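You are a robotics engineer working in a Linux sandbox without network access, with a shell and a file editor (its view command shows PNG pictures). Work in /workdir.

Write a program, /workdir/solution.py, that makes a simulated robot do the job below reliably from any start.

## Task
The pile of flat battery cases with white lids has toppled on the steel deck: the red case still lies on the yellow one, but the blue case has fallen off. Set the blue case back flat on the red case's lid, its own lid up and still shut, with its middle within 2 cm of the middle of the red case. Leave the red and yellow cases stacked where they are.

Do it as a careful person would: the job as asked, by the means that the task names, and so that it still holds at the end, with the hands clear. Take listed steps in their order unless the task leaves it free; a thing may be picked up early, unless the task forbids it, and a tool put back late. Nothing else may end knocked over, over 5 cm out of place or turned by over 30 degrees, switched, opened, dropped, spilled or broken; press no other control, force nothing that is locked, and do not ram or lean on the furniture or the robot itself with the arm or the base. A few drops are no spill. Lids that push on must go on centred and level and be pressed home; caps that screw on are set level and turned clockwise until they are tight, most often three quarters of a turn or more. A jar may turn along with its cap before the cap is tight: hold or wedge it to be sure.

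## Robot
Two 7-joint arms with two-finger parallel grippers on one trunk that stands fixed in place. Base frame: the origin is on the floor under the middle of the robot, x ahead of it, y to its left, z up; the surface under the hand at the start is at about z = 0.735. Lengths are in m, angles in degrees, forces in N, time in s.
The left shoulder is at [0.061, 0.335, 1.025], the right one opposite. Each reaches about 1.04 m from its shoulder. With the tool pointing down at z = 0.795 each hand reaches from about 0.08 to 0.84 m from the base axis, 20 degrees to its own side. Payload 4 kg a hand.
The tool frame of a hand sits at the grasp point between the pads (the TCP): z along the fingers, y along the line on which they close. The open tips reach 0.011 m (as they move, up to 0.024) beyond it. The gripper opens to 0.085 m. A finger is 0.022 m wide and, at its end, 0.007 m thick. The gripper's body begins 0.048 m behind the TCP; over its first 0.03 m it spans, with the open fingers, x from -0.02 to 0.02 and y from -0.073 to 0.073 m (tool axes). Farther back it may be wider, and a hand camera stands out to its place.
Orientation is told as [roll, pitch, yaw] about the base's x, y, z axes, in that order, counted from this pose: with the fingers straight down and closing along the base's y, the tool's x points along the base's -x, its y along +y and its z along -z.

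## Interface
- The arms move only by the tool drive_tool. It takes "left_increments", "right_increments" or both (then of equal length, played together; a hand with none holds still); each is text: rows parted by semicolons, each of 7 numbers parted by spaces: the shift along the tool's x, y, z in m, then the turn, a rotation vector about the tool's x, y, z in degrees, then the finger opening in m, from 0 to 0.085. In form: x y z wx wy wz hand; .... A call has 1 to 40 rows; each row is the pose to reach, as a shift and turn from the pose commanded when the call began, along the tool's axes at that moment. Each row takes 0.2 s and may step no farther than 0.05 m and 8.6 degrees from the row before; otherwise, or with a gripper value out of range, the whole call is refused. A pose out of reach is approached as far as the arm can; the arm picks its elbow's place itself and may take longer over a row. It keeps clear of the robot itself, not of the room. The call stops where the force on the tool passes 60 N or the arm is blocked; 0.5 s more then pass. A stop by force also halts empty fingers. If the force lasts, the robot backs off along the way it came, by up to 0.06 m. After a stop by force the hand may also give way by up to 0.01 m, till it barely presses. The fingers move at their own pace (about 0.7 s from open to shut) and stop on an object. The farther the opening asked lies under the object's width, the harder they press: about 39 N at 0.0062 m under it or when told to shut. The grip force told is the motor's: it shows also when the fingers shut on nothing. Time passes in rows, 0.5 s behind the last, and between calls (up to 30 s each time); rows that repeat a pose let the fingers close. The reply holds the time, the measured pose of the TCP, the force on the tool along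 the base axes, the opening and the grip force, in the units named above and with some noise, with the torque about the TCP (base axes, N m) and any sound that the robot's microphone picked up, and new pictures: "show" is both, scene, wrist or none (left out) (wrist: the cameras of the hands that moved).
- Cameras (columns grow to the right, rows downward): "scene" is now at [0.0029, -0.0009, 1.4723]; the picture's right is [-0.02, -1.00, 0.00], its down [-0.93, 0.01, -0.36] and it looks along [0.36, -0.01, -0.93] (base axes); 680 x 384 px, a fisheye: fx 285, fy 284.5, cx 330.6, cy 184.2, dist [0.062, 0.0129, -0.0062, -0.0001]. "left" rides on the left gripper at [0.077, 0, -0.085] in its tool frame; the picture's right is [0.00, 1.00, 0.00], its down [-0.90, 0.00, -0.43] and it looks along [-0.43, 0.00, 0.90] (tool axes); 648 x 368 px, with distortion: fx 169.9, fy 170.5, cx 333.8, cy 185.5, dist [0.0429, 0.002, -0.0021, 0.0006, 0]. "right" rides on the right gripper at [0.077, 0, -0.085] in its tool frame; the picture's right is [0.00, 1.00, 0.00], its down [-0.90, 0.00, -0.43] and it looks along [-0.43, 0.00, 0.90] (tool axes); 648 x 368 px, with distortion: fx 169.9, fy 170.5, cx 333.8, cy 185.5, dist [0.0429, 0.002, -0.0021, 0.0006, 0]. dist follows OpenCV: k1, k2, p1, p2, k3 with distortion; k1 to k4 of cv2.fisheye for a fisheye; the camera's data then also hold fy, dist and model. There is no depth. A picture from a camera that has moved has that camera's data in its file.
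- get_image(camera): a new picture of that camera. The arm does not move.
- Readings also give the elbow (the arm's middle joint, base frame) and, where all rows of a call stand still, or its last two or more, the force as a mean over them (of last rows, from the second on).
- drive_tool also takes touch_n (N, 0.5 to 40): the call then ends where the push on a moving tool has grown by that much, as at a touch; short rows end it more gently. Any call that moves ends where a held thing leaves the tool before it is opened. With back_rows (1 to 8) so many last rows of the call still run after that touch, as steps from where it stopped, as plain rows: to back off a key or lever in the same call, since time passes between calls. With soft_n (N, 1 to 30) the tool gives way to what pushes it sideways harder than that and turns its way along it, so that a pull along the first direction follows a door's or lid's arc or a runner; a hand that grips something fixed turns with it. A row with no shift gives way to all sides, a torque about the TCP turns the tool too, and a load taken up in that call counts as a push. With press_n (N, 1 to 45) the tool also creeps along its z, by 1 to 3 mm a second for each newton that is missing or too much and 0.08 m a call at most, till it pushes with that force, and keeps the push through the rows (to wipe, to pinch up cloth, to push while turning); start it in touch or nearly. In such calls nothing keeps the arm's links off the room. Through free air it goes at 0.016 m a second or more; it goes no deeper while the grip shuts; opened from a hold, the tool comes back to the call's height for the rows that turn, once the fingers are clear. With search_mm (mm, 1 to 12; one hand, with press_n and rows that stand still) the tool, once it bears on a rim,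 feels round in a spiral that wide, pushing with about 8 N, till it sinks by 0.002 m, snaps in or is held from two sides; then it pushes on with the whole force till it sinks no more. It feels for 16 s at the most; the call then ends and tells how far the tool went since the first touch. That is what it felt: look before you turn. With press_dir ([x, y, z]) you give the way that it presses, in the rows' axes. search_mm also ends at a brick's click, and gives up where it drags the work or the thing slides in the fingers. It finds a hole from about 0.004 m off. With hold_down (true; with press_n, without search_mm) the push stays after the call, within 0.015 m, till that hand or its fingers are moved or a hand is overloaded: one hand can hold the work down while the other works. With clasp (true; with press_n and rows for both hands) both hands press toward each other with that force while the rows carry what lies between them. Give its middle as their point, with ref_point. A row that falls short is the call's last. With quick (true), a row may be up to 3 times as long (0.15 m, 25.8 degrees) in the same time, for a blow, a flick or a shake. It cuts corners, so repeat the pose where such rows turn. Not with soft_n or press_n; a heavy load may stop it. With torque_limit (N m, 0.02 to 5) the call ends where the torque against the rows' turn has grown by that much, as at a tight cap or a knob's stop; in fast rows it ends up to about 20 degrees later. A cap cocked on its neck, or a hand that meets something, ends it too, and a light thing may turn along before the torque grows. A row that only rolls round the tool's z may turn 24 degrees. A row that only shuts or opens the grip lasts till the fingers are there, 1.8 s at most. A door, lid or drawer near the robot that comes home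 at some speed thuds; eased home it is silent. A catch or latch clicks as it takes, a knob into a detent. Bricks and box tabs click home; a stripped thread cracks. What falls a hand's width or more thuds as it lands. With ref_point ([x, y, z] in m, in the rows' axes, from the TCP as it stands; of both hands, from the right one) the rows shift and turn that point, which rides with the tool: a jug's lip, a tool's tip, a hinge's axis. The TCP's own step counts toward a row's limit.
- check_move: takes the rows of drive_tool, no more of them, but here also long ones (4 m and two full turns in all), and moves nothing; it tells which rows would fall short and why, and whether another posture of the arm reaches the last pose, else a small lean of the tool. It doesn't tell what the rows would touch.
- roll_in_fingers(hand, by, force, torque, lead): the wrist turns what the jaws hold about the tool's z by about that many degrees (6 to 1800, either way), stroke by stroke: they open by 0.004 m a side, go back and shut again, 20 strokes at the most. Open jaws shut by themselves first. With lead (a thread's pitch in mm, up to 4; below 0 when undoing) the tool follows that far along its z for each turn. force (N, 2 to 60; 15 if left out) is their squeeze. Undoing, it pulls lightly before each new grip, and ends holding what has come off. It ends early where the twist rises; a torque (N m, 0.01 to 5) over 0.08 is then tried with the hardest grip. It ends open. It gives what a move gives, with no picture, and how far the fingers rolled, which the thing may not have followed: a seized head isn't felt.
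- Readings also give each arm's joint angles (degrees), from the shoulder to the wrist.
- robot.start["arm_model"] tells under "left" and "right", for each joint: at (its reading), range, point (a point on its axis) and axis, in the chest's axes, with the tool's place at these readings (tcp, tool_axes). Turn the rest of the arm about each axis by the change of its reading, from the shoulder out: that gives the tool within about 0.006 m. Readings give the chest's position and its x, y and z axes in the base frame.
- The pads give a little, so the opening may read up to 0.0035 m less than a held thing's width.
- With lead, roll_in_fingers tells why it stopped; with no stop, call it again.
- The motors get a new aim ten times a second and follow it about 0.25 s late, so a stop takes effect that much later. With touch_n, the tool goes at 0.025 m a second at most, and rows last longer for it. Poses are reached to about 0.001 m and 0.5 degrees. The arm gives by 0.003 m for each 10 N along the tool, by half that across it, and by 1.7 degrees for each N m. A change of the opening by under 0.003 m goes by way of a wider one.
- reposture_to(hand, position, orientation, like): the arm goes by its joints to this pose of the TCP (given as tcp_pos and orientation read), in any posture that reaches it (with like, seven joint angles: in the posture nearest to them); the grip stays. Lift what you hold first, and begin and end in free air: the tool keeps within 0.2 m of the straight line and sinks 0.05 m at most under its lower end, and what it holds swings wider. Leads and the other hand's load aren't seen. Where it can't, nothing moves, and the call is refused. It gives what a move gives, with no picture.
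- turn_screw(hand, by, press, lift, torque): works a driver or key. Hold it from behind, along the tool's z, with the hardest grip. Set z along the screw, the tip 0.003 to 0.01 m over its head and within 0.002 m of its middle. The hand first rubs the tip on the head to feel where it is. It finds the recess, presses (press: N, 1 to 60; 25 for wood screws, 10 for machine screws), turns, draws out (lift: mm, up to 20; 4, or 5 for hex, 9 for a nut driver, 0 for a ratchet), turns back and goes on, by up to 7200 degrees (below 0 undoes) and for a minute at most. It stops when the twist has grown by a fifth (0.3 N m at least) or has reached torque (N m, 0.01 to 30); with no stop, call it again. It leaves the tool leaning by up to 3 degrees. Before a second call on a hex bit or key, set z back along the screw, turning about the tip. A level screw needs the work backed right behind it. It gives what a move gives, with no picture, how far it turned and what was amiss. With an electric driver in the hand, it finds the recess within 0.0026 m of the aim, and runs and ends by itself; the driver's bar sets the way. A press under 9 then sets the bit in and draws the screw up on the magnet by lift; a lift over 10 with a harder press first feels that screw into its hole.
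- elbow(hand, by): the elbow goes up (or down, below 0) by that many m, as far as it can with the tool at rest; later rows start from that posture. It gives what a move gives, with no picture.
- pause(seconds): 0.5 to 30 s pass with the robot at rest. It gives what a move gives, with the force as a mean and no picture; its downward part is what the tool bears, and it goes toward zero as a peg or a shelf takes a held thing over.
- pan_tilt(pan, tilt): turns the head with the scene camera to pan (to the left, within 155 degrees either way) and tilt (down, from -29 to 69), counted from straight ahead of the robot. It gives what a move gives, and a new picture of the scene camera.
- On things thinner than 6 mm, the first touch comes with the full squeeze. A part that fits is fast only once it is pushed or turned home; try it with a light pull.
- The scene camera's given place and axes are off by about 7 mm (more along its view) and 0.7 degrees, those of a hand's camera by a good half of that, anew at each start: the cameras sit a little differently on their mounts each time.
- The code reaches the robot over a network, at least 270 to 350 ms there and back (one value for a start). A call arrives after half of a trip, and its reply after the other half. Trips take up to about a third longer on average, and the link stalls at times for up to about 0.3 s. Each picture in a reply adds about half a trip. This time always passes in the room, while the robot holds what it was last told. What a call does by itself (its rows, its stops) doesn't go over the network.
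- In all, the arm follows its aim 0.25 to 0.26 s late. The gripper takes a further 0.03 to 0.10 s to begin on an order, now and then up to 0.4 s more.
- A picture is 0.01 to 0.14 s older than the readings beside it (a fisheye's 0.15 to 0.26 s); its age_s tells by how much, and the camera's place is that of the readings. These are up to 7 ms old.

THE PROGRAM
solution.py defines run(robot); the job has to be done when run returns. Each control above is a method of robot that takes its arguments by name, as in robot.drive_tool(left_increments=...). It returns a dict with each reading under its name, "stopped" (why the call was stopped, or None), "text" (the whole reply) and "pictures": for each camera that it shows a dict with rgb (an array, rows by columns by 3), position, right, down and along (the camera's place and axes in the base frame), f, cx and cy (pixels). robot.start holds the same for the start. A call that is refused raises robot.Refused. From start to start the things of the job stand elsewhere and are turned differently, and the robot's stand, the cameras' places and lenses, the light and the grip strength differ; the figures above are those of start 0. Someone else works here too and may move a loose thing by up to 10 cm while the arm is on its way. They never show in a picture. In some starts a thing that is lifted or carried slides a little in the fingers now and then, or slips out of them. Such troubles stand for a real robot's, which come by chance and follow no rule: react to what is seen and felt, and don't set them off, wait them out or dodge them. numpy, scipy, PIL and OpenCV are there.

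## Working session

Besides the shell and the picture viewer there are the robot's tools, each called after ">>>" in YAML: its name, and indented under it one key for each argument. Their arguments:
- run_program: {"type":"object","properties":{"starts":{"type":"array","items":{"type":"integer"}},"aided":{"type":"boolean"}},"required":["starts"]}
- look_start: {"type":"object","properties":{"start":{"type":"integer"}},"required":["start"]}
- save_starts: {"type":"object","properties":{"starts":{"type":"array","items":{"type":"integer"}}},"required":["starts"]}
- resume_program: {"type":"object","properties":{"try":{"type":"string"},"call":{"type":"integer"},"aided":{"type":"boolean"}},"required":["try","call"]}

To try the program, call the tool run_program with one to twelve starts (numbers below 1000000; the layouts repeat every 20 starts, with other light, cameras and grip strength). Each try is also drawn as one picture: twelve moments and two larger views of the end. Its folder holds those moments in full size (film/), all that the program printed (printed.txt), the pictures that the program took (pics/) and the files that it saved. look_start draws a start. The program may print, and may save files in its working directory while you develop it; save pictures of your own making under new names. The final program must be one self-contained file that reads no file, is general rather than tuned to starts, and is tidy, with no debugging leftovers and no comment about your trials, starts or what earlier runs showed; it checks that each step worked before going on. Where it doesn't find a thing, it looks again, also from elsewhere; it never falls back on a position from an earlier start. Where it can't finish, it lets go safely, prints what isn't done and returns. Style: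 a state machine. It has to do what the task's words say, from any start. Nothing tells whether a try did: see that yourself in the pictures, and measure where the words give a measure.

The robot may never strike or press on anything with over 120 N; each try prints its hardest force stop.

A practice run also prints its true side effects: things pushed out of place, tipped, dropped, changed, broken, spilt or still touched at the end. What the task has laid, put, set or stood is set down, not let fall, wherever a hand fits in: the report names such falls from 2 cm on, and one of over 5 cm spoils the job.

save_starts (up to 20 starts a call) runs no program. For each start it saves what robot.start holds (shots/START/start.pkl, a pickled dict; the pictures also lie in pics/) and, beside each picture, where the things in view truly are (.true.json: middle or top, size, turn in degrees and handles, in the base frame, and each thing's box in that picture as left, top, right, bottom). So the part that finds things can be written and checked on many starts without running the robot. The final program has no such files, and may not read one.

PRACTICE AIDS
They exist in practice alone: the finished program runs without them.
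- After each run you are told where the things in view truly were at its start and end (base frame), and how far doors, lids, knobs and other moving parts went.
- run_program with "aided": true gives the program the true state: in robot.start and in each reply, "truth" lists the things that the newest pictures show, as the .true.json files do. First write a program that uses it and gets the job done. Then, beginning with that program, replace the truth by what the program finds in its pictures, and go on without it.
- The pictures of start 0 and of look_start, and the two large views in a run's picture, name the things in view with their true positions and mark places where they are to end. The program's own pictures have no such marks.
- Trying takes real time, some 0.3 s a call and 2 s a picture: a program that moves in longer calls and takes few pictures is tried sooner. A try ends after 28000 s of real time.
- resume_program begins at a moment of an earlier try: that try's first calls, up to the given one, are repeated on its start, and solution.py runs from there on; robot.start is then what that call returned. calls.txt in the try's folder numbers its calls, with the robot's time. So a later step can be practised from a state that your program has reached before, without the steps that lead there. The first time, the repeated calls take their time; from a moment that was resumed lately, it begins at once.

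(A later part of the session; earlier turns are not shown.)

>>> run_program:
  starts: [0,1,2,3,4,5,8,9,14,19]
  aided: true

```text
start 0: the program ran to its end; ended at 39 s after 20 calls; force stops 0; side effects: none; picture: runs/003_start0/film.png
truly, at the start (base frame, m): battery case middle [0.47, -0.223, 0.748], turned 130.0 degrees; battery case middle [0.465, -0.003, 0.778], turned 90.0 degrees; case lid middle [0.47, -0.003, 0.79], turned 90.0 degrees; case lid middle [0.47, -0.003, 0.76], turned 90.0 degrees; battery case middle [0.465, -0.003, 0.748], turned 90.0 degrees; tape measure middle [0.465, -0.403, 0.768], turned 90.0 degrees; case lid middle [0.474, -0.22, 0.76], turned 130.0 degrees; block battery middle [0.821, 0.048, 0.744], turned 93.0 degrees; block battery middle [0.827, 0.19, 0.744], turned 114.0 degrees; block battery middle [0.822, 0.02, 0.744], turned 93.0 degrees; block battery middle [0.839, 0.165, 0.744], turned 115.0 degrees; block battery middle [0.849, 0.139, 0.744], turned 113.0 degrees; block battery middle [0.822, -0.008, 0.744], turned 93.0 degrees; block battery middle [0.862, 0.114, 0.744], turned 114.0 degrees; block battery middle [0.824, -0.035, 0.744], turned 94.0 degrees; block battery middle [0.845, 0.281, 0.744], turned 35.0 degrees
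truly, at the end (base frame, m): battery case middle [0.466, -0.004, 0.808], turned 90.0 degrees; battery case middle [0.465, -0.003, 0.778], turned 90.0 degrees; case lid middle [0.471, -0.004, 0.82], turned 90.0 degrees; case lid middle [0.47, -0.003, 0.79], turned 90.0 degrees; case lid middle [0.47, -0.003, 0.76], turned 90.0 degrees; battery case middle [0.465, -0.003, 0.748], turned 90.0 degrees; tape measure middle [0.465, -0.403, 0.768], turned 90.0 degrees; block battery middle [0.822, -0.008, 0.744], turned 93.0 degrees; block battery middle [0.824, -0.035, 0.744], turned 94.0 degrees; block battery middle [0.822, 0.02, 0.744], turned 93.0 degrees; block battery middle [0.845, 0.281, 0.744], turned 35.0 degrees; block battery middle [0.827, 0.19, 0.744], turned 114.0 degrees; block battery middle [0.821, 0.048, 0.744], turned 93.0 degrees; block battery middle [0.85, 0.354, 0.744], turned 72.0 degrees; block battery middle [0.815, 0.467, 0.744], turned 125.0 degrees; block battery middle [0.839, 0.165, 0.744], turned 115.0 degrees
0.0, 0), ([0.465, -0.003, 0.748], 90.0, 0), ([0.465, -0.403, 0.768], 90.0, 1)] None
   truth [([0.466, -0.113, 0.824], 110.0, 0), ([0.465, -0.003, 0.778], 90.0, 0), ([0.465, -0.003, 0.748], 90.0, 0), ([0.465, -0.403, 0.768], 90.0, 1)] None
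   TEXT taken
right t 29.1 [0.4647, -0.0403, 0.8295] [0.0, -0.2, 89.7] F [0.7, -1.4, -0.6] T [-0.03, -0.01, 0.03] w 0.073 39.5 J [57.7, 42.9, 36.6, 94.4, -30.7, 53.0, -99.8] None
   truth [([0.465, -0.004, 0.822], 90.0, 0), ([0.465, -0.003, 0.778], 90.0, 0), ([0.465, -0.003, 0.748], 90.0, 0), ([0.465, -0.403, 0.768], 90.0, 1)] None
   truth [([0.465, -0.004, 0.822], 90.0, 0), ([0.465, -0.003, 0.778], 90.0, 0), ([0.465, -0.003, 0.748], 90.0, 0), ([0.465, -0.403, 0.768], 90.0, 1)] None
   TEXT taken
right t 32.8 [0.4662, -0.0404, 0.8158] [0.0, -0.2, 89.7] F [-0.1, -0.5, -0.3] T [0.0, -0.02, 0.0] w 0.073 38.7 J [57.1, 44.2, 35.7, 94.8, -31.6, 51.3, -99.1] stopped in row 10 (right hand): the force on the tool changed by as much as was asked; the commanded pose now lies on the row's line, as far along as the tool got
   truth [([0.466, -0.004, 0.808], 90.0, 0), ([0.465, -0.003, 0.778], 90.0, 0), ([0.465, -0.003, 0.748], 90.0, 0), ([0.465, -0.403, 0.768], 90.0, 1)] stopped in row 10 (right hand): the force on the tool changed by as much as was asked; the commanded pose now lies on the row's line, as far along as the tool got
   TEXT stopped in row 10 (right hand): the force on the tool changed by as much as was asked; the commanded pose now lies on the row's line, as far along as the tool got
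right t 34.7 [0.466, -0.0392, 0.8158] [0.0, -0.2, 89.7] F [0.6, -0.7, 0.3] T [0.0, 0.04, 0.01] w 0.0852 0.2 J [57.2, 44.2, 35.7, 94.7, -31.6, 51.4, -99.2] None
   truth [([0.466, -0.004, 0.808], 90.0, 0), ([0.465, -0.003, 0.778], 90.0, 0), ([0.465, -0.003, 0.748], 90.0, 0), ([0.465, -0.403, 0.768], 90.0, 1)] None
right t 36.7 [0.4643, -0.0391, 0.8605] [0.0, -0.2, 89.7] F [0.5, -0.3, 0.2] T [0.0, 0.02, -0.03] w 0.0852 0.1 J [58.7, 40.2, 37.9, 92.7, -28.5, 56.9, -101.7] None
   truth [([0.466, -0.004, 0.808], 90.0, 0), ([0.465, -0.003, 0.778], 90.0, 0), ([0.465, -0.003, 0.748], 90.0, 0), ([0.465, -0.403, 0.768], 90.0, 1)] None
right t 38.7 [0.4659, -0.0399, 0.9257] [0.0, -0.2, 89.7] F [0.7, -0.1, -0.1] T [0.01, -0.04, 0.0] w 0.0852 0.1 J [59.8, 35.4, 40.3, 87.6, -24.4, 65.9, -104.9] None
   truth [([0.466, -0.004, 0.808], 90.0, 0), ([0.465, -0.003, 0.778], 90.0, 0), ([0.465, -0.003, 0.748], 90.0, 0), ([0.465, -0.403, 0.768], 90.0, 1)] None

start 1: the program ran to its end; ended at 39 s after 20 calls; force stops 0; side effects: none; picture: runs/003_start1/film.png
truly, at the start (base frame, m): battery case middle [0.394, -0.18, 0.748], turned 130.0 degrees; battery case middle [0.389, 0.04, 0.778], turned 90.0 degrees; case lid middle [0.394, 0.04, 0.79], turned 90.0 degrees; tape measure middle [0.389, -0.36, 0.768], turned 90.0 degrees; case lid middle [0.394, 0.04, 0.76], turned 90.0 degrees; battery case middle [0.389, 0.04, 0.748], turned 90.0 degrees; case lid middle [0.398, -0.177, 0.76], turned 130.0 degrees; block battery middle [0.877, 0.09, 0.744], turned 114.0 degrees; block battery middle [0.889, 0.065, 0.744], turned 115.0 degrees; block battery middle [0.871, -0.052, 0.744], turned 93.0 degrees; block battery middle [0.899, 0.039, 0.744], turned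 113.0 degrees; block battery middle [0.895, 0.181, 0.744], turned 35.0 degrees
truly, at the end (base frame, m): battery case middle [0.389, 0.039, 0.808], turned 90.0 degrees; battery case middle [0.389, 0.04, 0.778], turned 90.0 degrees; case lid middle [0.394, 0.039, 0.82], turned 90.0 degrees; case lid middle [0.394, 0.04, 0.79], turned 90.0 degrees; case lid middle [0.394, 0.04, 0.76], turned 90.0 degrees; battery case middle [0.389, 0.04, 0.748], turned 90.0 degrees; camera light switch middle [0.426, 0.716, 1.02], turned to 25.0 degrees (shut -25.0, open 25.0); tape measure middle [0.389, -0.36, 0.768], turned 90.0 degrees; block battery middle [0.865, 0.367, 0.744], turned 125.0 degrees; block battery middle [0.882, 0.407, 0.744], turned 40.0 degrees
truly, parts that move: camera light switch turns from -25 (shut) to 25 (open) degrees: 25 at the start, 25 to 25 on the way, 25 at the end
.822], 111.0, 0), ([0.389, 0.04, 0.778], 90.0, 0), ([0.389, 0.04, 0.748], 90.0, 0), ([0.389, -0.36, 0.768], 90.0, 1)] None
   truth [([0.39, -0.067, 0.823], 111.0, 0), ([0.389, 0.04, 0.778], 90.0, 0), ([0.389, 0.04, 0.748], 90.0, 0), ([0.389, -0.36, 0.768], 90.0, 1)] None
   TEXT taken
right t 29.2 [0.3894, 0.0038, 0.8303] [-0.2, 0.1, 90.0] F [-0.7, -0.3, -0.9] T [0.01, 0.01, 0.01] w 0.073 29.9 J [68.1, 39.6, 35.4, 100.4, -29.0, 49.3, -109.7] None
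   truth [([0.389, 0.04, 0.822], 90.0, 0), ([0.389, 0.04, 0.778], 90.0, 0), ([0.389, 0.04, 0.748], 90.0, 0), ([0.389, -0.36, 0.768], 90.0, 1)] None
   truth [([0.389, 0.041, 0.822], 90.0, 0), ([0.389, 0.04, 0.778], 90.0, 0), ([0.389, 0.04, 0.748], 90.0, 0), ([0.389, -0.36, 0.768], 90.0, 1)] None
   TEXT taken
right t 32.8 [0.3892, 0.0026, 0.8164] [-0.2, 0.1, 90.0] F [0.4, -0.4, 0.5] T [-0.02, -0.02, 0.04] w 0.073 30.0 J [67.5, 40.8, 34.5, 101.2, -30.0, 47.3, -108.8] stopped in row 10 (right hand): the force on the tool changed by as much as was asked; the commanded pose now lies on the row's line, as far along as the tool got
   truth [([0.389, 0.039, 0.808], 90.0, 0), ([0.389, 0.04, 0.778], 90.0, 0), ([0.389, 0.04, 0.748], 90.0, 0), ([0.389, -0.36, 0.768], 90.0, 1)] stopped in row 10 (right hand): the force on the tool changed by as much as was asked; the commanded pose now lies on the row's line, as far along as the tool got
   TEXT stopped in row 10 (right hand): the force on the tool changed by as much as was asked; the commanded pose now lies on the row's line, as far along as the tool got
right t 34.8 [0.3892, 0.0026, 0.8165] [-0.2, 0.1, 90.0] F [-0.8, -0.2, 0.1] T [-0.01, 0.01, 0.0] w 0.0851 0.0 J [67.5, 40.8, 34.5, 101.2, -30.0, 47.3, -108.8] None
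   truth [([0.389, 0.039, 0.808], 90.0, 0), ([0.389, 0.04, 0.778], 90.0, 0), ([0.389, 0.04, 0.748], 90.0, 0), ([0.389, -0.36, 0.768], 90.0, 1)] None
right t 36.8 [0.389, 0.0023, 0.8596] [-0.2, 0.1, 90.0] F [-1.1, -0.2, -0.4] T [0.02, -0.03, 0.0] w 0.0851 0.0 J [69.2, 36.8, 37.0, 99.0, -26.6, 53.1, -111.4] None
   truth [([0.389, 0.039, 0.808], 90.0, 0), ([0.389, 0.04, 0.778], 90.0, 0), ([0.389, 0.04, 0.748], 90.0, 0), ([0.389, -0.36, 0.768], 90.0, 1)] None
right t 38.8 [0.3891, 0.0046, 0.9264] [-0.2, 0.1, 90.0] F [-0.1, 1.0, 0.0] T [0.04, -0.01, 0.0] w 0.0851 0.1 J [71.2, 31.6, 39.8, 93.6, -22.0, 62.7, -115.4] None
   truth [([0.389, 0.039, 0.808], 90.0, 0), ([0.389, 0.04, 0.778], 90.0, 0), ([0.389, 0.04, 0.748], 90.0, 0), ([0.389, -0.36, 0.768], 90.0, 1)] None

start 2: the program ran to its end; ended at 40 s after 20 calls; force stops 0; side effects: none; picture: runs/003_start2/film.png
truly, at the start (base frame, m): battery case middle [0.47, -0.165, 0.748], turned 130.0 degrees; battery case middle [0.465, 0.055, 0.778], turned 90.0 degrees; tape measure middle [0.465, -0.345, 0.768], turned 90.0 degrees; case lid middle [0.47, 0.055, 0.79], turned 90.0 degrees; case lid middle [0.47, 0.055, 0.76], turned 90.0 degrees; case lid middle [0.474, -0.162, 0.76], turned 130.0 degrees; battery case middle [0.465, 0.055, 0.748], turned 90.0 degrees; block battery middle [0.797, -0.383, 0.744], turned 90.0 degrees; block battery middle [0.82, -0.314, 0.744], turned 84.0 degrees; block battery middle [0.823, -0.286, 0.744], turned 85.0 degrees; block battery middle [0.798, -0.411, 0.744], turned 90.0 degrees; block battery middle [0.825, -0.258, 0.744], turned 84.0 degrees; block battery middle [0.829, -0.23, 0.744], turned 84.0 degrees; block battery middle [0.798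, -0.439, 0.744], turned 90.0 degrees; block battery middle [0.797, -0.467, 0.744], turned 90.0 degrees; block battery middle [0.827, 0.14, 0.744], turned 114.0 degrees
truly, at the end (base frame, m): battery case middle [0.465, 0.055, 0.808], turned 90.0 degrees; battery case middle [0.465, 0.055, 0.778], turned 90.0 degrees; case lid middle [0.47, 0.055, 0.82], turned 90.0 degrees; case lid middle [0.47, 0.055, 0.79], turned 90.0 degrees; case lid middle [0.47, 0.055, 0.76], turned 90.0 degrees; battery case middle [0.465, 0.055, 0.748], turned 90.0 degrees; block battery middle [0.815, 0.417, 0.744], turned 125.0 degrees; block battery middle [0.827, 0.14, 0.744], turned 114.0 degrees; block battery middle [0.821, -0.002, 0.744], turned 93.0 degrees; block battery middle [0.839, 0.115, 0.744], turned 115.0 degrees; block battery middle [0.822, -0.03, 0.744], turned 93.0 degrees; block battery middle [0.849, 0.088, 0.744], turned 113.0 degrees; block battery middle [0.832, 0.457, 0.744], turned 40.0 degrees; block battery middle [0.822, -0.058, 0.744], turned 93.0 degrees; block battery middle [0.85, 0.304, 0.744], turned 72.0 degrees; block battery middle [0.858, 0.353, 0.744], turned 80.0 degrees
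XT taken
right t 26.7 [0.4557, -0.0219, 0.831] [0.0, 0.1, -70.0] F [-0.8, 0.2, -0.9] T [0.03, 0.03, 0.03] w 0.0728 32.8 J [15.1, 46.0, -38.5, 91.3, 33.2, 54.5, 45.3] None
   truth [([0.468, -0.057, 0.823], 110.0, 0), ([0.465, 0.055, 0.778], 90.0, 0), ([0.465, 0.055, 0.748], 90.0, 0), ([0.465, -0.345, 0.768], 90.0, 1)] None
   truth [([0.468, -0.057, 0.823], 110.0, 0), ([0.465, 0.055, 0.778], 90.0, 0), ([0.465, 0.055, 0.748], 90.0, 0), ([0.465, -0.345, 0.768], 90.0, 1)] None
   TEXT taken
right t 30.0 [0.4656, 0.0918, 0.8303] [0.2, 0.1, -90.0] F [-0.7, -0.4, -0.4] T [0.04, -0.03, 0.0] w 0.0728 32.8 J [30.7, 52.9, -31.6, 71.9, 28.2, 62.5, 25.2] None
   truth [([0.465, 0.055, 0.822], 90.0, 0), ([0.465, 0.055, 0.778], 90.0, 0), ([0.465, 0.055, 0.748], 90.0, 0)] None
   truth [([0.465, 0.055, 0.822], 90.0, 0), ([0.465, 0.055, 0.778], 90.0, 0), ([0.465, 0.055, 0.748], 90.0, 0)] None
   TEXT taken
right t 33.8 [0.4657, 0.0919, 0.8164] [0.2, 0.0, -90.0] F [0.1, 0.1, 0.6] T [0.01, 0.0, 0.0] w 0.0728 32.7 J [30.9, 53.9, -31.1, 72.5, 28.6, 61.0, 24.8] stopped in row 10 (right hand): the force on the tool changed by as much as was asked; the commanded pose now lies on the row's line, as far along as the tool got
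   truth [([0.465, 0.055, 0.808], 90.0, 0), ([0.465, 0.055, 0.778], 90.0, 0), ([0.465, 0.055, 0.748], 90.0, 0)] stopped in row 10 (right hand): the force on the tool changed by as much as was asked; the commanded pose now lies on the row's line, as far along as the tool got
   TEXT stopped in row 10 (right hand): the force on the tool changed by as much as was asked; the commanded pose now lies on the row's line, as far along as the tool got
right t 35.9 [0.4657, 0.0919, 0.8164] [0.2, 0.0, -90.0] F [-0.1, -0.1, 0.3] T [0.01, -0.01, 0.0] w 0.0851 0.0 J [30.9, 53.9, -31.1, 72.5, 28.6, 61.0, 24.8] None
   truth [([0.465, 0.055, 0.808], 90.0, 0), ([0.465, 0.055, 0.778], 90.0, 0), ([0.465, 0.055, 0.748], 90.0, 0)] None
right t 37.9 [0.4642, 0.0912, 0.8598] [0.2, 0.1, -90.0] F [0.0, -0.5, 0.3] T [0.03, 0.04, 0.02] w 0.0851 0.1 J [30.6, 50.7, -32.1, 70.4, 26.9, 66.0, 26.1] None
   truth [([0.465, 0.055, 0.808], 90.0, 0), ([0.465, 0.055, 0.778], 90.0, 0), ([0.465, 0.055, 0.748], 90.0, 0)] None
right t 40.0 [0.4655, 0.093, 0.9256] [0.2, 0.0, -90.0] F [0.0, -0.4, -0.3] T [-0.01, 0.02, -0.01] w 0.0851 0.1 J [30.9, 47.1, -33.2, 64.4, 24.7, 74.9, 28.3] None
   truth [([0.465, 0.055, 0.808], 90.0, 0), ([0.465, 0.055, 0.778], 90.0, 0), ([0.465, 0.055, 0.748], 90.0, 0)] None

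start 3: the program ran to its end; ended at 40 s after 20 calls; force stops 0; side effects: none; picture: runs/003_start3/film.png
truly, at the start (base frame, m): battery case middle [0.547, -0.18, 0.748], turned 130.0 degrees; battery case middle [0.542, 0.04, 0.778], turned 90.0 degrees; case lid middle [0.547, 0.04, 0.79], turned 90.0 degrees; tape measure middle [0.542, -0.36, 0.768], turned 90.0 degrees; case lid middle [0.547, 0.04, 0.76], turned 90.0 degrees; case lid middle [0.551, -0.177, 0.76], turned 130.0 degrees; battery case middle [0.542, 0.04, 0.748], turned 90.0 degrees; block battery middle [0.825, -0.308, 0.744], turned 84.0 degrees; block battery middle [0.823, -0.336, 0.744], turned 85.0 degrees; block battery middle [0.829, -0.28, 0.744], turned 84.0 degrees; block battery middle [0.82, -0.364, 0.744], turned 84.0 degrees; block battery middle [0.797, -0.433, 0.744], turned 90.0 degrees; block battery middle [0.798, -0.461, 0.744], turned 90.0 degrees; block battery middle [0.827, 0.09, 0.744], turned 114.0 degrees; block battery middle [0.824, -0.136, 0.744], turned 94.0 degrees; block battery middle [0.798, -0.489, 0.744], turned 90.0 degrees
truly, at the end (base frame, m): battery case middle [0.543, 0.04, 0.808], turned 90.0 degrees; battery case middle [0.542, 0.04, 0.778], turned 90.0 degrees; case lid middle [0.548, 0.04, 0.82], turned 90.0 degrees; case lid middle [0.547, 0.04, 0.79], turned 90.0 degrees; case lid middle [0.547, 0.04, 0.76], turned 90.0 degrees; battery case middle [0.542, 0.04, 0.748], turned 90.0 degrees; block battery middle [0.827, 0.09, 0.744], turned 114.0 degrees; block battery middle [0.839, 0.065, 0.744], turned 115.0 degrees; block battery middle [0.821, -0.052, 0.744], turned 93.0 degrees; block battery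 middle [0.849, 0.038, 0.744], turned 113.0 degrees; block battery middle [0.845, 0.181, 0.744], turned 35.0 degrees; block battery middle [0.822, -0.08, 0.744], turned 93.0 degrees; block battery middle [0.862, 0.014, 0.744], turned 114.0 degrees; block battery middle [0.822, -0.108, 0.744], turned 93.0 degrees; block battery middle [0.815, 0.367, 0.744], turned 125.0 degrees; block battery middle [0.824, -0.136, 0.744], turned 94.0 degrees
], 90.0, 1)] None
   TEXT taken
right t 26.5 [0.5314, -0.0378, 0.831] [0.0, 0.1, -69.8] F [-0.4, 0.0, -0.2] T [0.04, 0.01, 0.01] w 0.0728 35.6 J [13.1, 50.5, -35.2, 79.4, 30.9, 59.8, 56.2] None
   truth [([0.545, -0.073, 0.821], 111.0, 0), ([0.542, 0.04, 0.778], 90.0, 0), ([0.542, 0.04, 0.748], 90.0, 0), ([0.542, -0.36, 0.768], 90.0, 1)] None
   truth [([0.545, -0.073, 0.821], 111.0, 0), ([0.542, 0.04, 0.778], 90.0, 0), ([0.542, 0.04, 0.748], 90.0, 0), ([0.542, -0.36, 0.768], 90.0, 1)] None
   TEXT taken
right t 29.8 [0.5417, 0.0762, 0.8297] [-0.1, 0.2, -90.0] F [-0.3, 0.1, -0.2] T [0.05, -0.01, 0.03] w 0.0728 36.0 J [28.1, 58.0, -28.9, 58.9, 25.8, 68.7, 35.6] None
   truth [([0.542, 0.039, 0.82], 90.0, 0), ([0.542, 0.04, 0.778], 90.0, 0), ([0.542, 0.04, 0.748], 90.0, 0)] None
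   truth [([0.542, 0.039, 0.82], 90.0, 0), ([0.542, 0.04, 0.778], 90.0, 0), ([0.542, 0.04, 0.748], 90.0, 0)] None
   TEXT taken
right t 33.5 [0.5427, 0.0775, 0.8179] [-0.1, 0.0, -90.0] F [0.8, -0.4, 1.0] T [-0.13, -0.02, 0.01] w 0.0728 36.2 J [28.5, 59.1, -28.4, 58.7, 26.1, 67.8, 35.5] stopped in row 10 (right hand): the force on the tool changed by as much as was asked; the commanded pose now lies on the row's line, as far along as the tool got
   truth [([0.543, 0.04, 0.808], 90.0, 0), ([0.542, 0.04, 0.778], 90.0, 0), ([0.542, 0.04, 0.748], 90.0, 0)] stopped in row 10 (right hand): the force on the tool changed by as much as was asked; the commanded pose now lies on the row's line, as far along as the tool got
   TEXT stopped in row 10 (right hand): the force on the tool changed by as much as was asked; the commanded pose now lies on the row's line, as far along as the tool got
right t 35.5 [0.5427, 0.0774, 0.818] [-0.1, 0.0, -90.0] F [0.1, -0.9, 0.8] T [0.01, 0.04, 0.0] w 0.085 0.0 J [28.5, 59.1, -28.4, 58.8, 26.1, 67.8, 35.5] None
   truth [([0.543, 0.04, 0.808], 90.0, 0), ([0.542, 0.04, 0.778], 90.0, 0), ([0.542, 0.04, 0.748], 90.0, 0)] None
right t 37.5 [0.5425, 0.0753, 0.8597] [0.1, 0.1, -90.0] F [0.7, -0.7, 0.8] T [-0.04, -0.03, 0.02] w 0.085 0.0 J [28.3, 56.1, -29.0, 56.9, 25.0, 72.2, 36.4] None
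   truth [([0.543, 0.04, 0.808], 90.0, 0), ([0.542, 0.04, 0.778], 90.0, 0), ([0.542, 0.04, 0.748], 90.0, 0)] None
right t 39.6 [0.5422, 0.078, 0.9251] [0.0, 0.1, -90.0] F [0.0, 0.6, -0.2] T [0.02, 0.0, -0.01] w 0.085 0.0 J [29.4, 53.1, -29.5, 50.3, 23.5, 81.2, 38.1] None
   truth [([0.543, 0.04, 0.808], 90.0, 0), ([0.542, 0.04, 0.778], 90.0, 0), ([0.542, 0.04, 0.748], 90.0, 0)] None

start 4: the program ran to its end; ended at 39 s after 20 calls; force stops 0; side effects: none; picture: runs/003_start4/film.png
truly, at the start (base frame, m): battery case middle [0.47, -0.229, 0.748], turned 130.0 degrees; battery case middle [0.465, -0.009, 0.778], turned 90.0 degrees; tape measure middle [0.465, -0.409, 0.768], turned 90.0 degrees; case lid middle [0.47, -0.009, 0.79], turned 90.0 degrees; case lid middle [0.474, -0.226, 0.76], turned 130.0 degrees; block battery middle [0.797, -0.383, 0.744], turned 90.0 degrees; block battery middle [0.798, -0.411, 0.744], turned 90.0 degrees; block battery middle [0.798, -0.439, 0.744], turned 90.0 degrees; block battery middle [0.797, -0.467, 0.744], turned 90.0 degrees; case lid middle [0.47, -0.009, 0.76], turned 90.0 degrees; block battery middle [0.82, -0.313, 0.744], turned 84.0 degrees; battery case middle [0.465, -0.009, 0.748], turned 90.0 degrees; block battery middle [0.823, -0.286, 0.744], turned 85.0 degrees; block battery middle [0.825, -0.258, 0.744], turned 84.0 degrees; block battery middle [0.829, -0.23, 0.744], turned 84.0 degrees; block battery middle [0.824, -0.085, 0.744], turned 94.0 degrees
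truly, at the end (base frame, m): battery case middle [0.465, -0.01, 0.808], turned 90.0 degrees; battery case middle [0.465, -0.009, 0.778], turned 90.0 degrees; case lid middle [0.47, -0.01, 0.82], turned 90.0 degrees; case lid middle [0.47, -0.009, 0.79], turned 90.0 degrees; case lid middle [0.47, -0.009, 0.76], turned 90.0 degrees; battery case middle [0.465, -0.009, 0.748], turned 90.0 degrees; tape measure middle [0.465, -0.409, 0.768], turned 90.0 degrees; block battery middle [0.822, -0.058, 0.744], turned 93.0 degrees; block battery middle [0.822, -0.03, 0.744], turned 93.0 degrees; block battery middle [0.821, -0.002, 0.744], turned 93.0 degrees; block battery middle [0.824, -0.085, 0.744], turned 94.0 degrees; block battery middle [0.849, 0.089, 0.744], turned 113.0 degrees; block battery middle [0.827, 0.14, 0.744], turned 114.0 degrees; block battery middle [0.839, 0.115, 0.744], turned 115.0 degrees; block battery middle [0.829, -0.23, 0.744], turned 84.0 degrees; block battery middle [0.862, 0.064, 0.744], turned 114.0 degrees
90.0, 0), ([0.465, -0.009, 0.748], 90.0, 0), ([0.465, -0.409, 0.768], 90.0, 1)] None
   truth [([0.469, -0.117, 0.823], 110.0, 0), ([0.465, -0.009, 0.778], 90.0, 0), ([0.465, -0.009, 0.748], 90.0, 0), ([0.465, -0.409, 0.768], 90.0, 1)] None
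   TEXT taken
right t 28.9 [0.4645, -0.0461, 0.8311] [-0.1, -0.3, 90.3] F [-0.4, 0.4, -0.1] T [-0.02, 0.02, 0.0] w 0.0729 19.7 J [59.7, 43.4, 40.8, 95.4, -33.9, 53.9, -95.8] None
   truth [([0.464, -0.01, 0.822], 90.0, 0), ([0.465, -0.009, 0.778], 90.0, 0), ([0.465, -0.009, 0.748], 90.0, 0), ([0.465, -0.409, 0.768], 90.0, 1)] None
   truth [([0.464, -0.01, 0.822], 90.0, 0), ([0.465, -0.009, 0.778], 90.0, 0), ([0.465, -0.009, 0.748], 90.0, 0), ([0.465, -0.409, 0.768], 90.0, 1)] None
   TEXT taken
right t 32.5 [0.4655, -0.0463, 0.8175] [-0.2, -0.2, 90.3] F [-0.2, -0.4, 0.8] T [-0.09, -0.03, 0.01] w 0.0729 19.8 J [59.1, 44.7, 39.9, 95.8, -34.8, 52.3, -95.1] stopped in row 10 (right hand): the force on the tool changed by as much as was asked; the commanded pose now lies on the row's line, as far along as the tool got
   truth [([0.465, -0.01, 0.808], 90.0, 0), ([0.465, -0.009, 0.778], 90.0, 0), ([0.465, -0.009, 0.748], 90.0, 0), ([0.465, -0.409, 0.768], 90.0, 1)] stopped in row 10 (right hand): the force on the tool changed by as much as was asked; the commanded pose now lies on the row's line, as far along as the tool got
   TEXT stopped in row 10 (right hand): the force on the tool changed by as much as was asked; the commanded pose now lies on the row's line, as far along as the tool got
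right t 34.5 [0.465, -0.0465, 0.8175] [-0.1, -0.2, 90.4] F [0.4, 0.5, -0.1] T [0.0, -0.01, 0.0] w 0.0851 0.0 J [59.1, 44.6, 39.9, 95.9, -34.9, 52.3, -95.1] None
   truth [([0.465, -0.01, 0.808], 90.0, 0), ([0.465, -0.009, 0.778], 90.0, 0), ([0.465, -0.009, 0.748], 90.0, 0), ([0.465, -0.409, 0.768], 90.0, 1)] None
right t 36.5 [0.4648, -0.0463, 0.8588] [-0.2, -0.2, 90.4] F [0.2, 0.1, 0.6] T [-0.04, 0.01, -0.01] w 0.0851 0.0 J [60.5, 41.0, 42.1, 93.8, -31.6, 57.4, -97.6] None
   truth [([0.465, -0.01, 0.808], 90.0, 0), ([0.465, -0.009, 0.778], 90.0, 0), ([0.465, -0.009, 0.748], 90.0, 0), ([0.465, -0.409, 0.768], 90.0, 1)] None
right t 38.5 [0.4654, -0.045, 0.9243] [-0.2, -0.2, 90.4] F [-0.1, -0.2, 0.6] T [0.0, -0.01, 0.0] w 0.0851 0.1 J [61.9, 36.1, 44.7, 88.6, -27.1, 66.2, -101.4] None
   truth [([0.465, -0.01, 0.808], 90.0, 0), ([0.465, -0.009, 0.778], 90.0, 0), ([0.465, -0.009, 0.748], 90.0, 0), ([0.465, -0.409, 0.768], 90.0, 1)] None

start 5: the program ran to its end; ended at 39 s after 20 calls; force stops 0; side effects: none; picture: runs/003_start5/film.png
truly, at the start (base frame, m): battery case middle [0.52, -0.032, 0.748], turned 130.0 degrees; battery case middle [0.515, 0.188, 0.778], turned 90.0 degrees; tape measure middle [0.515, -0.212, 0.768], turned 90.0 degrees; case lid middle [0.52, 0.188, 0.79], turned 90.0 degrees; case lid middle [0.524, -0.029, 0.76], turned 130.0 degrees; case lid middle [0.52, 0.188, 0.76], turned 90.0 degrees; battery case middle [0.515, 0.188, 0.748], turned 90.0 degrees; block battery middle [0.865, 0.417, 0.744], turned 125.0 degrees; block battery middle [0.874, -0.085, 0.744], turned 94.0 degrees; block battery middle [0.9, 0.304, 0.744], turned 72.0 degrees; block battery middle [0.895, 0.231, 0.744], turned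 35.0 degrees; block battery middle [0.872, -0.058, 0.744], turned 93.0 degrees; block battery middle [0.879, -0.23, 0.744], turned 84.0 degrees; block battery middle [0.872, -0.03, 0.744], turned 93.0 degrees; block battery middle [0.908, 0.354, 0.744], turned 80.0 degrees; block battery middle [0.875, -0.258, 0.744], turned 84.0 degrees
truly, at the end (base frame, m): battery case middle [0.515, 0.189, 0.808], turned 90.0 degrees; battery case middle [0.515, 0.188, 0.778], turned 90.0 degrees; case lid middle [0.519, 0.189, 0.82], turned 90.0 degrees; case lid middle [0.52, 0.188, 0.79], turned 90.0 degrees; case lid middle [0.52, 0.188, 0.76], turned 90.0 degrees; battery case middle [0.515, 0.188, 0.748], turned 90.0 degrees; tape measure middle [0.515, -0.212, 0.768], turned 90.0 degrees; block battery middle [0.877, 0.14, 0.744], turned 114.0 degrees; block battery middle [0.847, -0.383, 0.744], turned 90.0 degrees; block battery middle [0.889, 0.115, 0.744], turned 115.0 degrees; block battery middle [0.848, -0.411, 0.744], turned 90.0 degrees; block battery middle [0.848, -0.439, 0.744], turned 90.0 degrees; block battery middle [0.871, -0.002, 0.744], turned 93.0 degrees; block battery middle [0.895, 0.231, 0.744], turned 35.0 degrees; block battery middle [0.899, 0.089, 0.744], turned 113.0 degrees; block battery middle [0.87, -0.313, 0.744], turned 84.0 degrees
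1, 0.822], 109.0, 0), ([0.515, 0.188, 0.778], 90.0, 0), ([0.515, 0.188, 0.748], 90.0, 0), ([0.515, -0.212, 0.768], 90.0, 1)] None
   truth [([0.518, 0.081, 0.822], 109.0, 0), ([0.515, 0.188, 0.778], 90.0, 0), ([0.515, 0.188, 0.748], 90.0, 0), ([0.515, -0.212, 0.768], 90.0, 1)] None
   TEXT taken
left t 29.2 [0.5139, 0.1505, 0.831] [0.1, 0.0, 90.4] F [-0.2, -0.1, -0.4] T [-0.02, -0.03, 0.0] w 0.0732 22.6 J [-5.6, 47.5, -46.1, 93.9, 39.6, 56.3, 35.4] None
   truth [([0.514, 0.188, 0.823], 90.0, 0), ([0.515, 0.188, 0.778], 90.0, 0), ([0.515, 0.188, 0.748], 90.0, 0), ([0.515, -0.212, 0.768], 90.0, 1)] None
   truth [([0.514, 0.188, 0.823], 90.0, 0), ([0.515, 0.188, 0.778], 90.0, 0), ([0.515, 0.188, 0.748], 90.0, 0), ([0.515, -0.212, 0.768], 90.0, 1)] None
   TEXT taken
left t 32.9 [0.5148, 0.1513, 0.8162] [0.1, 0.0, 90.4] F [0.8, 0.5, 1.0] T [0.01, 0.01, -0.03] w 0.0732 23.2 J [-5.1, 48.7, -44.9, 94.6, 40.7, 54.4, 34.7] stopped in row 10 (left hand): the force on the tool changed by as much as was asked; the commanded pose now lies on the row's line, as far along as the tool got
   truth [([0.515, 0.189, 0.808], 90.0, 0), ([0.515, 0.188, 0.778], 90.0, 0), ([0.515, 0.188, 0.748], 90.0, 0), ([0.515, -0.212, 0.768], 90.0, 1)] stopped in row 10 (left hand): the force on the tool changed by as much as was asked; the commanded pose now lies on the row's line, as far along as the tool got
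   TEXT stopped in row 10 (left hand): the force on the tool changed by as much as was asked; the commanded pose now lies on the row's line, as far along as the tool got
left t 34.9 [0.5149, 0.1513, 0.8162] [0.1, 0.0, 90.4] F [0.3, -0.4, 0.6] T [0.03, 0.02, 0.01] w 0.0852 0.1 J [-5.1, 48.7, -44.9, 94.5, 40.7, 54.4, 34.8] None
   truth [([0.515, 0.189, 0.808], 90.0, 0), ([0.515, 0.188, 0.778], 90.0, 0), ([0.515, 0.188, 0.748], 90.0, 0), ([0.515, -0.212, 0.768], 90.0, 1)] None
left t 36.9 [0.5157, 0.1512, 0.8601] [0.1, 0.0, 90.4] F [0.0, -0.5, 0.2] T [0.05, 0.02, 0.01] w 0.0852 0.1 J [-6.3, 45.2, -47.4, 92.0, 37.1, 59.8, 37.6] None
   truth [([0.515, 0.189, 0.808], 90.0, 0), ([0.515, 0.188, 0.778], 90.0, 0), ([0.515, 0.188, 0.748], 90.0, 0), ([0.515, -0.212, 0.768], 90.0, 1)] None
left t 38.9 [0.5146, 0.1513, 0.925] [0.1, 0.0, 90.4] F [0.3, 0.7, -0.6] T [0.01, 0.02, 0.02] w 0.0852 0.0 J [-7.7, 40.2, -50.3, 87.2, 32.4, 68.1, 41.3] None
   truth [([0.515, 0.189, 0.808], 90.0, 0), ([0.515, 0.188, 0.778], 90.0, 0), ([0.515, 0.188, 0.748], 90.0, 0), ([0.515, -0.212, 0.768], 90.0, 1)] None

start 8: the program ran to its end; ended at 40 s after 20 calls; force stops 0; side effects: none; picture: runs/003_start8/film.png
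truly, at the start (base frame, m): battery case middle [0.47, 0.102, 0.748], turned 130.0 degrees; battery case middle [0.465, 0.322, 0.778], turned 90.0 degrees; tape measure middle [0.465, -0.078, 0.768], turned 90.0 degrees; case lid middle [0.474, 0.105, 0.76], turned 130.0 degrees; case lid middle [0.47, 0.322, 0.79], turned 90.0 degrees; case lid middle [0.47, 0.322, 0.76], turned 90.0 degrees; battery case middle [0.465, 0.322, 0.748], turned 90.0 degrees; block battery middle [0.822, -0.008, 0.744], turned 93.0 degrees; block battery middle [0.822, 0.02, 0.744], turned 93.0 degrees; block battery middle [0.824, -0.035, 0.744], turned 94.0 degrees; block battery middle [0.821, 0.048, 0.744], turned 93.0 degrees; block battery middle [0.815, 0.629, 0.744], turned 152.0 degrees
truly, at the end (base frame, m): battery case middle [0.464, 0.32, 0.808], turned 90.0 degrees; battery case middle [0.465, 0.322, 0.778], turned 90.0 degrees; case lid middle [0.469, 0.32, 0.82], turned 90.0 degrees; case lid middle [0.47, 0.322, 0.79], turned 90.0 degrees; case lid middle [0.47, 0.322, 0.76], turned 90.0 degrees; battery case middle [0.465, 0.322, 0.748], turned 90.0 degrees; tape measure middle [0.465, -0.078, 0.768], turned 90.0 degrees; block battery middle [0.815, 0.467, 0.744], turned 125.0 degrees; block battery middle [0.85, 0.354, 0.744], turned 72.0 degrees; block battery middle [0.845, 0.281, 0.744], turned 35.0 degrees; block battery middle [0.858, 0.404, 0.744], turned 80.0 degrees; block battery middle [0.832, 0.507, 0.744], turned 40.0 degrees; block battery middle [0.827, 0.19, 0.744], turned 114.0 degrees; block battery middle [0.797, -0.333, 0.744], turned 90.0 degrees; block battery middle [0.823, -0.236, 0.744], turned 85.0 degrees; block battery middle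 [0.825, -0.208, 0.744], turned 84.0 degrees
0.822], 110.0, 0), ([0.465, 0.322, 0.778], 90.0, 0), ([0.465, 0.322, 0.748], 90.0, 0), ([0.465, -0.078, 0.768], 90.0, 1)] None
   truth [([0.469, 0.208, 0.822], 110.0, 0), ([0.465, 0.322, 0.778], 90.0, 0), ([0.465, 0.322, 0.748], 90.0, 0), ([0.465, -0.078, 0.768], 90.0, 1)] None
   TEXT taken
left t 29.5 [0.4654, 0.3598, 0.8315] [-0.1, 0.1, -90.1] F [1.1, -0.2, 0.1] T [0.05, 0.01, 0.01] w 0.0729 39.5 J [1.3, 30.3, 7.7, 111.7, -6.0, 38.5, -79.9] None
   truth [([0.465, 0.322, 0.824], 90.0, 0), ([0.465, 0.322, 0.778], 90.0, 0), ([0.465, 0.322, 0.748], 90.0, 0), ([0.465, -0.078, 0.768], 90.0, 1)] None
   truth [([0.465, 0.321, 0.824], 90.0, 0), ([0.465, 0.322, 0.778], 90.0, 0), ([0.465, 0.322, 0.748], 90.0, 0), ([0.465, -0.078, 0.768], 90.0, 1)] None
   TEXT taken
left t 33.3 [0.4643, 0.3585, 0.8157] [0.0, 0.0, -90.0] F [-0.2, -0.4, 0.3] T [-0.06, -0.06, 0.01] w 0.0729 40.0 J [1.0, 32.0, 7.3, 112.8, -6.6, 35.7, -79.4] stopped in row 11 (left hand): the force on the tool changed by as much as was asked; the commanded pose now lies on the row's line, as far along as the tool got
   truth [([0.464, 0.32, 0.808], 90.0, 0), ([0.465, 0.322, 0.778], 90.0, 0), ([0.465, 0.322, 0.748], 90.0, 0), ([0.465, -0.078, 0.768], 90.0, 1)] stopped in row 11 (left hand): the force on the tool changed by as much as was asked; the commanded pose now lies on the row's line, as far along as the tool got
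   TEXT stopped in row 11 (left hand): the force on the tool changed by as much as was asked; the commanded pose now lies on the row's line, as far along as the tool got
left t 35.5 [0.4643, 0.3585, 0.8158] [0.0, 0.0, -90.1] F [-0.5, -0.1, 0.0] T [0.01, 0.02, -0.02] w 0.0855 0.1 J [1.0, 32.0, 7.3, 112.8, -6.6, 35.7, -79.4] None
   truth [([0.464, 0.32, 0.808], 90.0, 0), ([0.465, 0.322, 0.778], 90.0, 0), ([0.465, 0.322, 0.748], 90.0, 0), ([0.465, -0.078, 0.768], 90.0, 1)] None
left t 37.5 [0.4653, 0.3596, 0.8604] [0.0, 0.0, -90.1] F [0.1, -0.7, 0.7] T [-0.01, 0.01, -0.02] w 0.0855 0.0 J [1.8, 27.0, 8.5, 110.0, -5.6, 43.3, -80.1] None
   truth [([0.464, 0.32, 0.808], 90.0, 0), ([0.465, 0.322, 0.778], 90.0, 0), ([0.465, 0.322, 0.748], 90.0, 0), ([0.465, -0.078, 0.768], 90.0, 1)] None
left t 39.5 [0.4657, 0.358, 0.9246] [0.0, 0.0, -90.1] F [-0.8, -0.8, -0.2] T [0.0, -0.01, 0.0] w 0.0855 0.0 J [3.0, 21.0, 9.6, 104.9, -4.2, 54.5, -81.6] None
   truth [([0.464, 0.32, 0.808], 90.0, 0), ([0.465, 0.322, 0.778], 90.0, 0), ([0.465, 0.322, 0.748], 90.0, 0), ([0.465, -0.078, 0.768], 90.0, 1)] None

start 9: the program ran to its end; ended at 42 s after 20 calls; force stops 0; side effects: none; picture: runs/003_start9/film.png
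truly, at the start (base frame, m): battery case middle [0.349, -0.13, 0.748], turned 130.0 degrees; battery case middle [0.344, 0.09, 0.778], turned 90.0 degrees; case lid middle [0.349, 0.09, 0.79], turned 90.0 degrees; case lid middle [0.349, 0.09, 0.76], turned 90.0 degrees; battery case middle [0.344, 0.09, 0.748], turned 90.0 degrees; tape measure middle [0.344, -0.31, 0.768], turned 90.0 degrees; case lid middle [0.353, -0.127, 0.76], turned 130.0 degrees; block battery middle [0.827, 0.14, 0.744], turned 114.0 degrees; block battery middle [0.839, 0.115, 0.744], turned 115.0 degrees; block battery middle [0.845, 0.231, 0.744], turned 35.0 degrees; block battery middle [0.849, 0.089, 0.744], turned 113.0 degrees; block battery middle [0.821, -0.002, 0.744], turned 93.0 degrees; block battery middle [0.862, 0.064, 0.744], turned 114.0 degrees; block battery middle [0.822, -0.03, 0.744], turned 93.0 degrees; block battery middle [0.85, 0.304, 0.744], turned 72.0 degrees; block battery middle [0.822, -0.058, 0.744], turned 93.0 degrees
truly, at the end (base frame, m): battery case middle [0.344, 0.091, 0.808], turned 90.0 degrees; battery case middle [0.344, 0.09, 0.778], turned 90.0 degrees; case lid middle [0.349, 0.091, 0.82], turned 90.0 degrees; case lid middle [0.349, 0.09, 0.79], turned 90.0 degrees; case lid middle [0.349, 0.09, 0.76], turned 90.0 degrees; battery case middle [0.344, 0.09, 0.748], turned 90.0 degrees; block battery middle [0.815, 0.417, 0.744], turned 125.0 degrees; block battery middle [0.832, 0.457, 0.744], turned 40.0 degrees; block battery middle [0.858, 0.354, 0.744], turned 80.0 degrees; block battery middle [0.85, 0.304, 0.744], turned 72.0 degrees; block battery middle [0.815, 0.579, 0.744], turned 152.0 degrees; block battery middle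 [0.84, 0.531, 0.744], turned 55.0 degrees; block battery middle [0.845, 0.231, 0.744], turned 35.0 degrees
3, 35.2, 48.5, 27.2] None
   truth [([0.348, -0.022, 0.824], 110.0, 0), ([0.344, 0.09, 0.778], 90.0, 0), ([0.344, 0.09, 0.748], 90.0, 0), ([0.344, -0.31, 0.768], 90.0, 1)] None
   truth [([0.348, -0.022, 0.824], 110.0, 0), ([0.344, 0.09, 0.778], 90.0, 0), ([0.344, 0.09, 0.748], 90.0, 0), ([0.344, -0.31, 0.768], 90.0, 1)] None
   TEXT taken
right t 31.2 [0.345, 0.1272, 0.8307] [0.0, -0.1, -89.9] F [-0.4, -0.3, -0.7] T [0.0, 0.0, -0.01] w 0.0727 43.5 J [39.3, 48.6, -34.0, 83.0, 29.8, 57.6, 9.6] None
   truth [([0.345, 0.091, 0.823], 90.0, 0), ([0.344, 0.09, 0.778], 90.0, 0), ([0.344, 0.09, 0.748], 90.0, 0), ([0.344, -0.31, 0.768], 90.0, 1)] None
   truth [([0.345, 0.091, 0.823], 90.0, 0), ([0.344, 0.09, 0.778], 90.0, 0), ([0.344, 0.09, 0.748], 90.0, 0), ([0.344, -0.31, 0.768], 90.0, 1)] None
   TEXT taken
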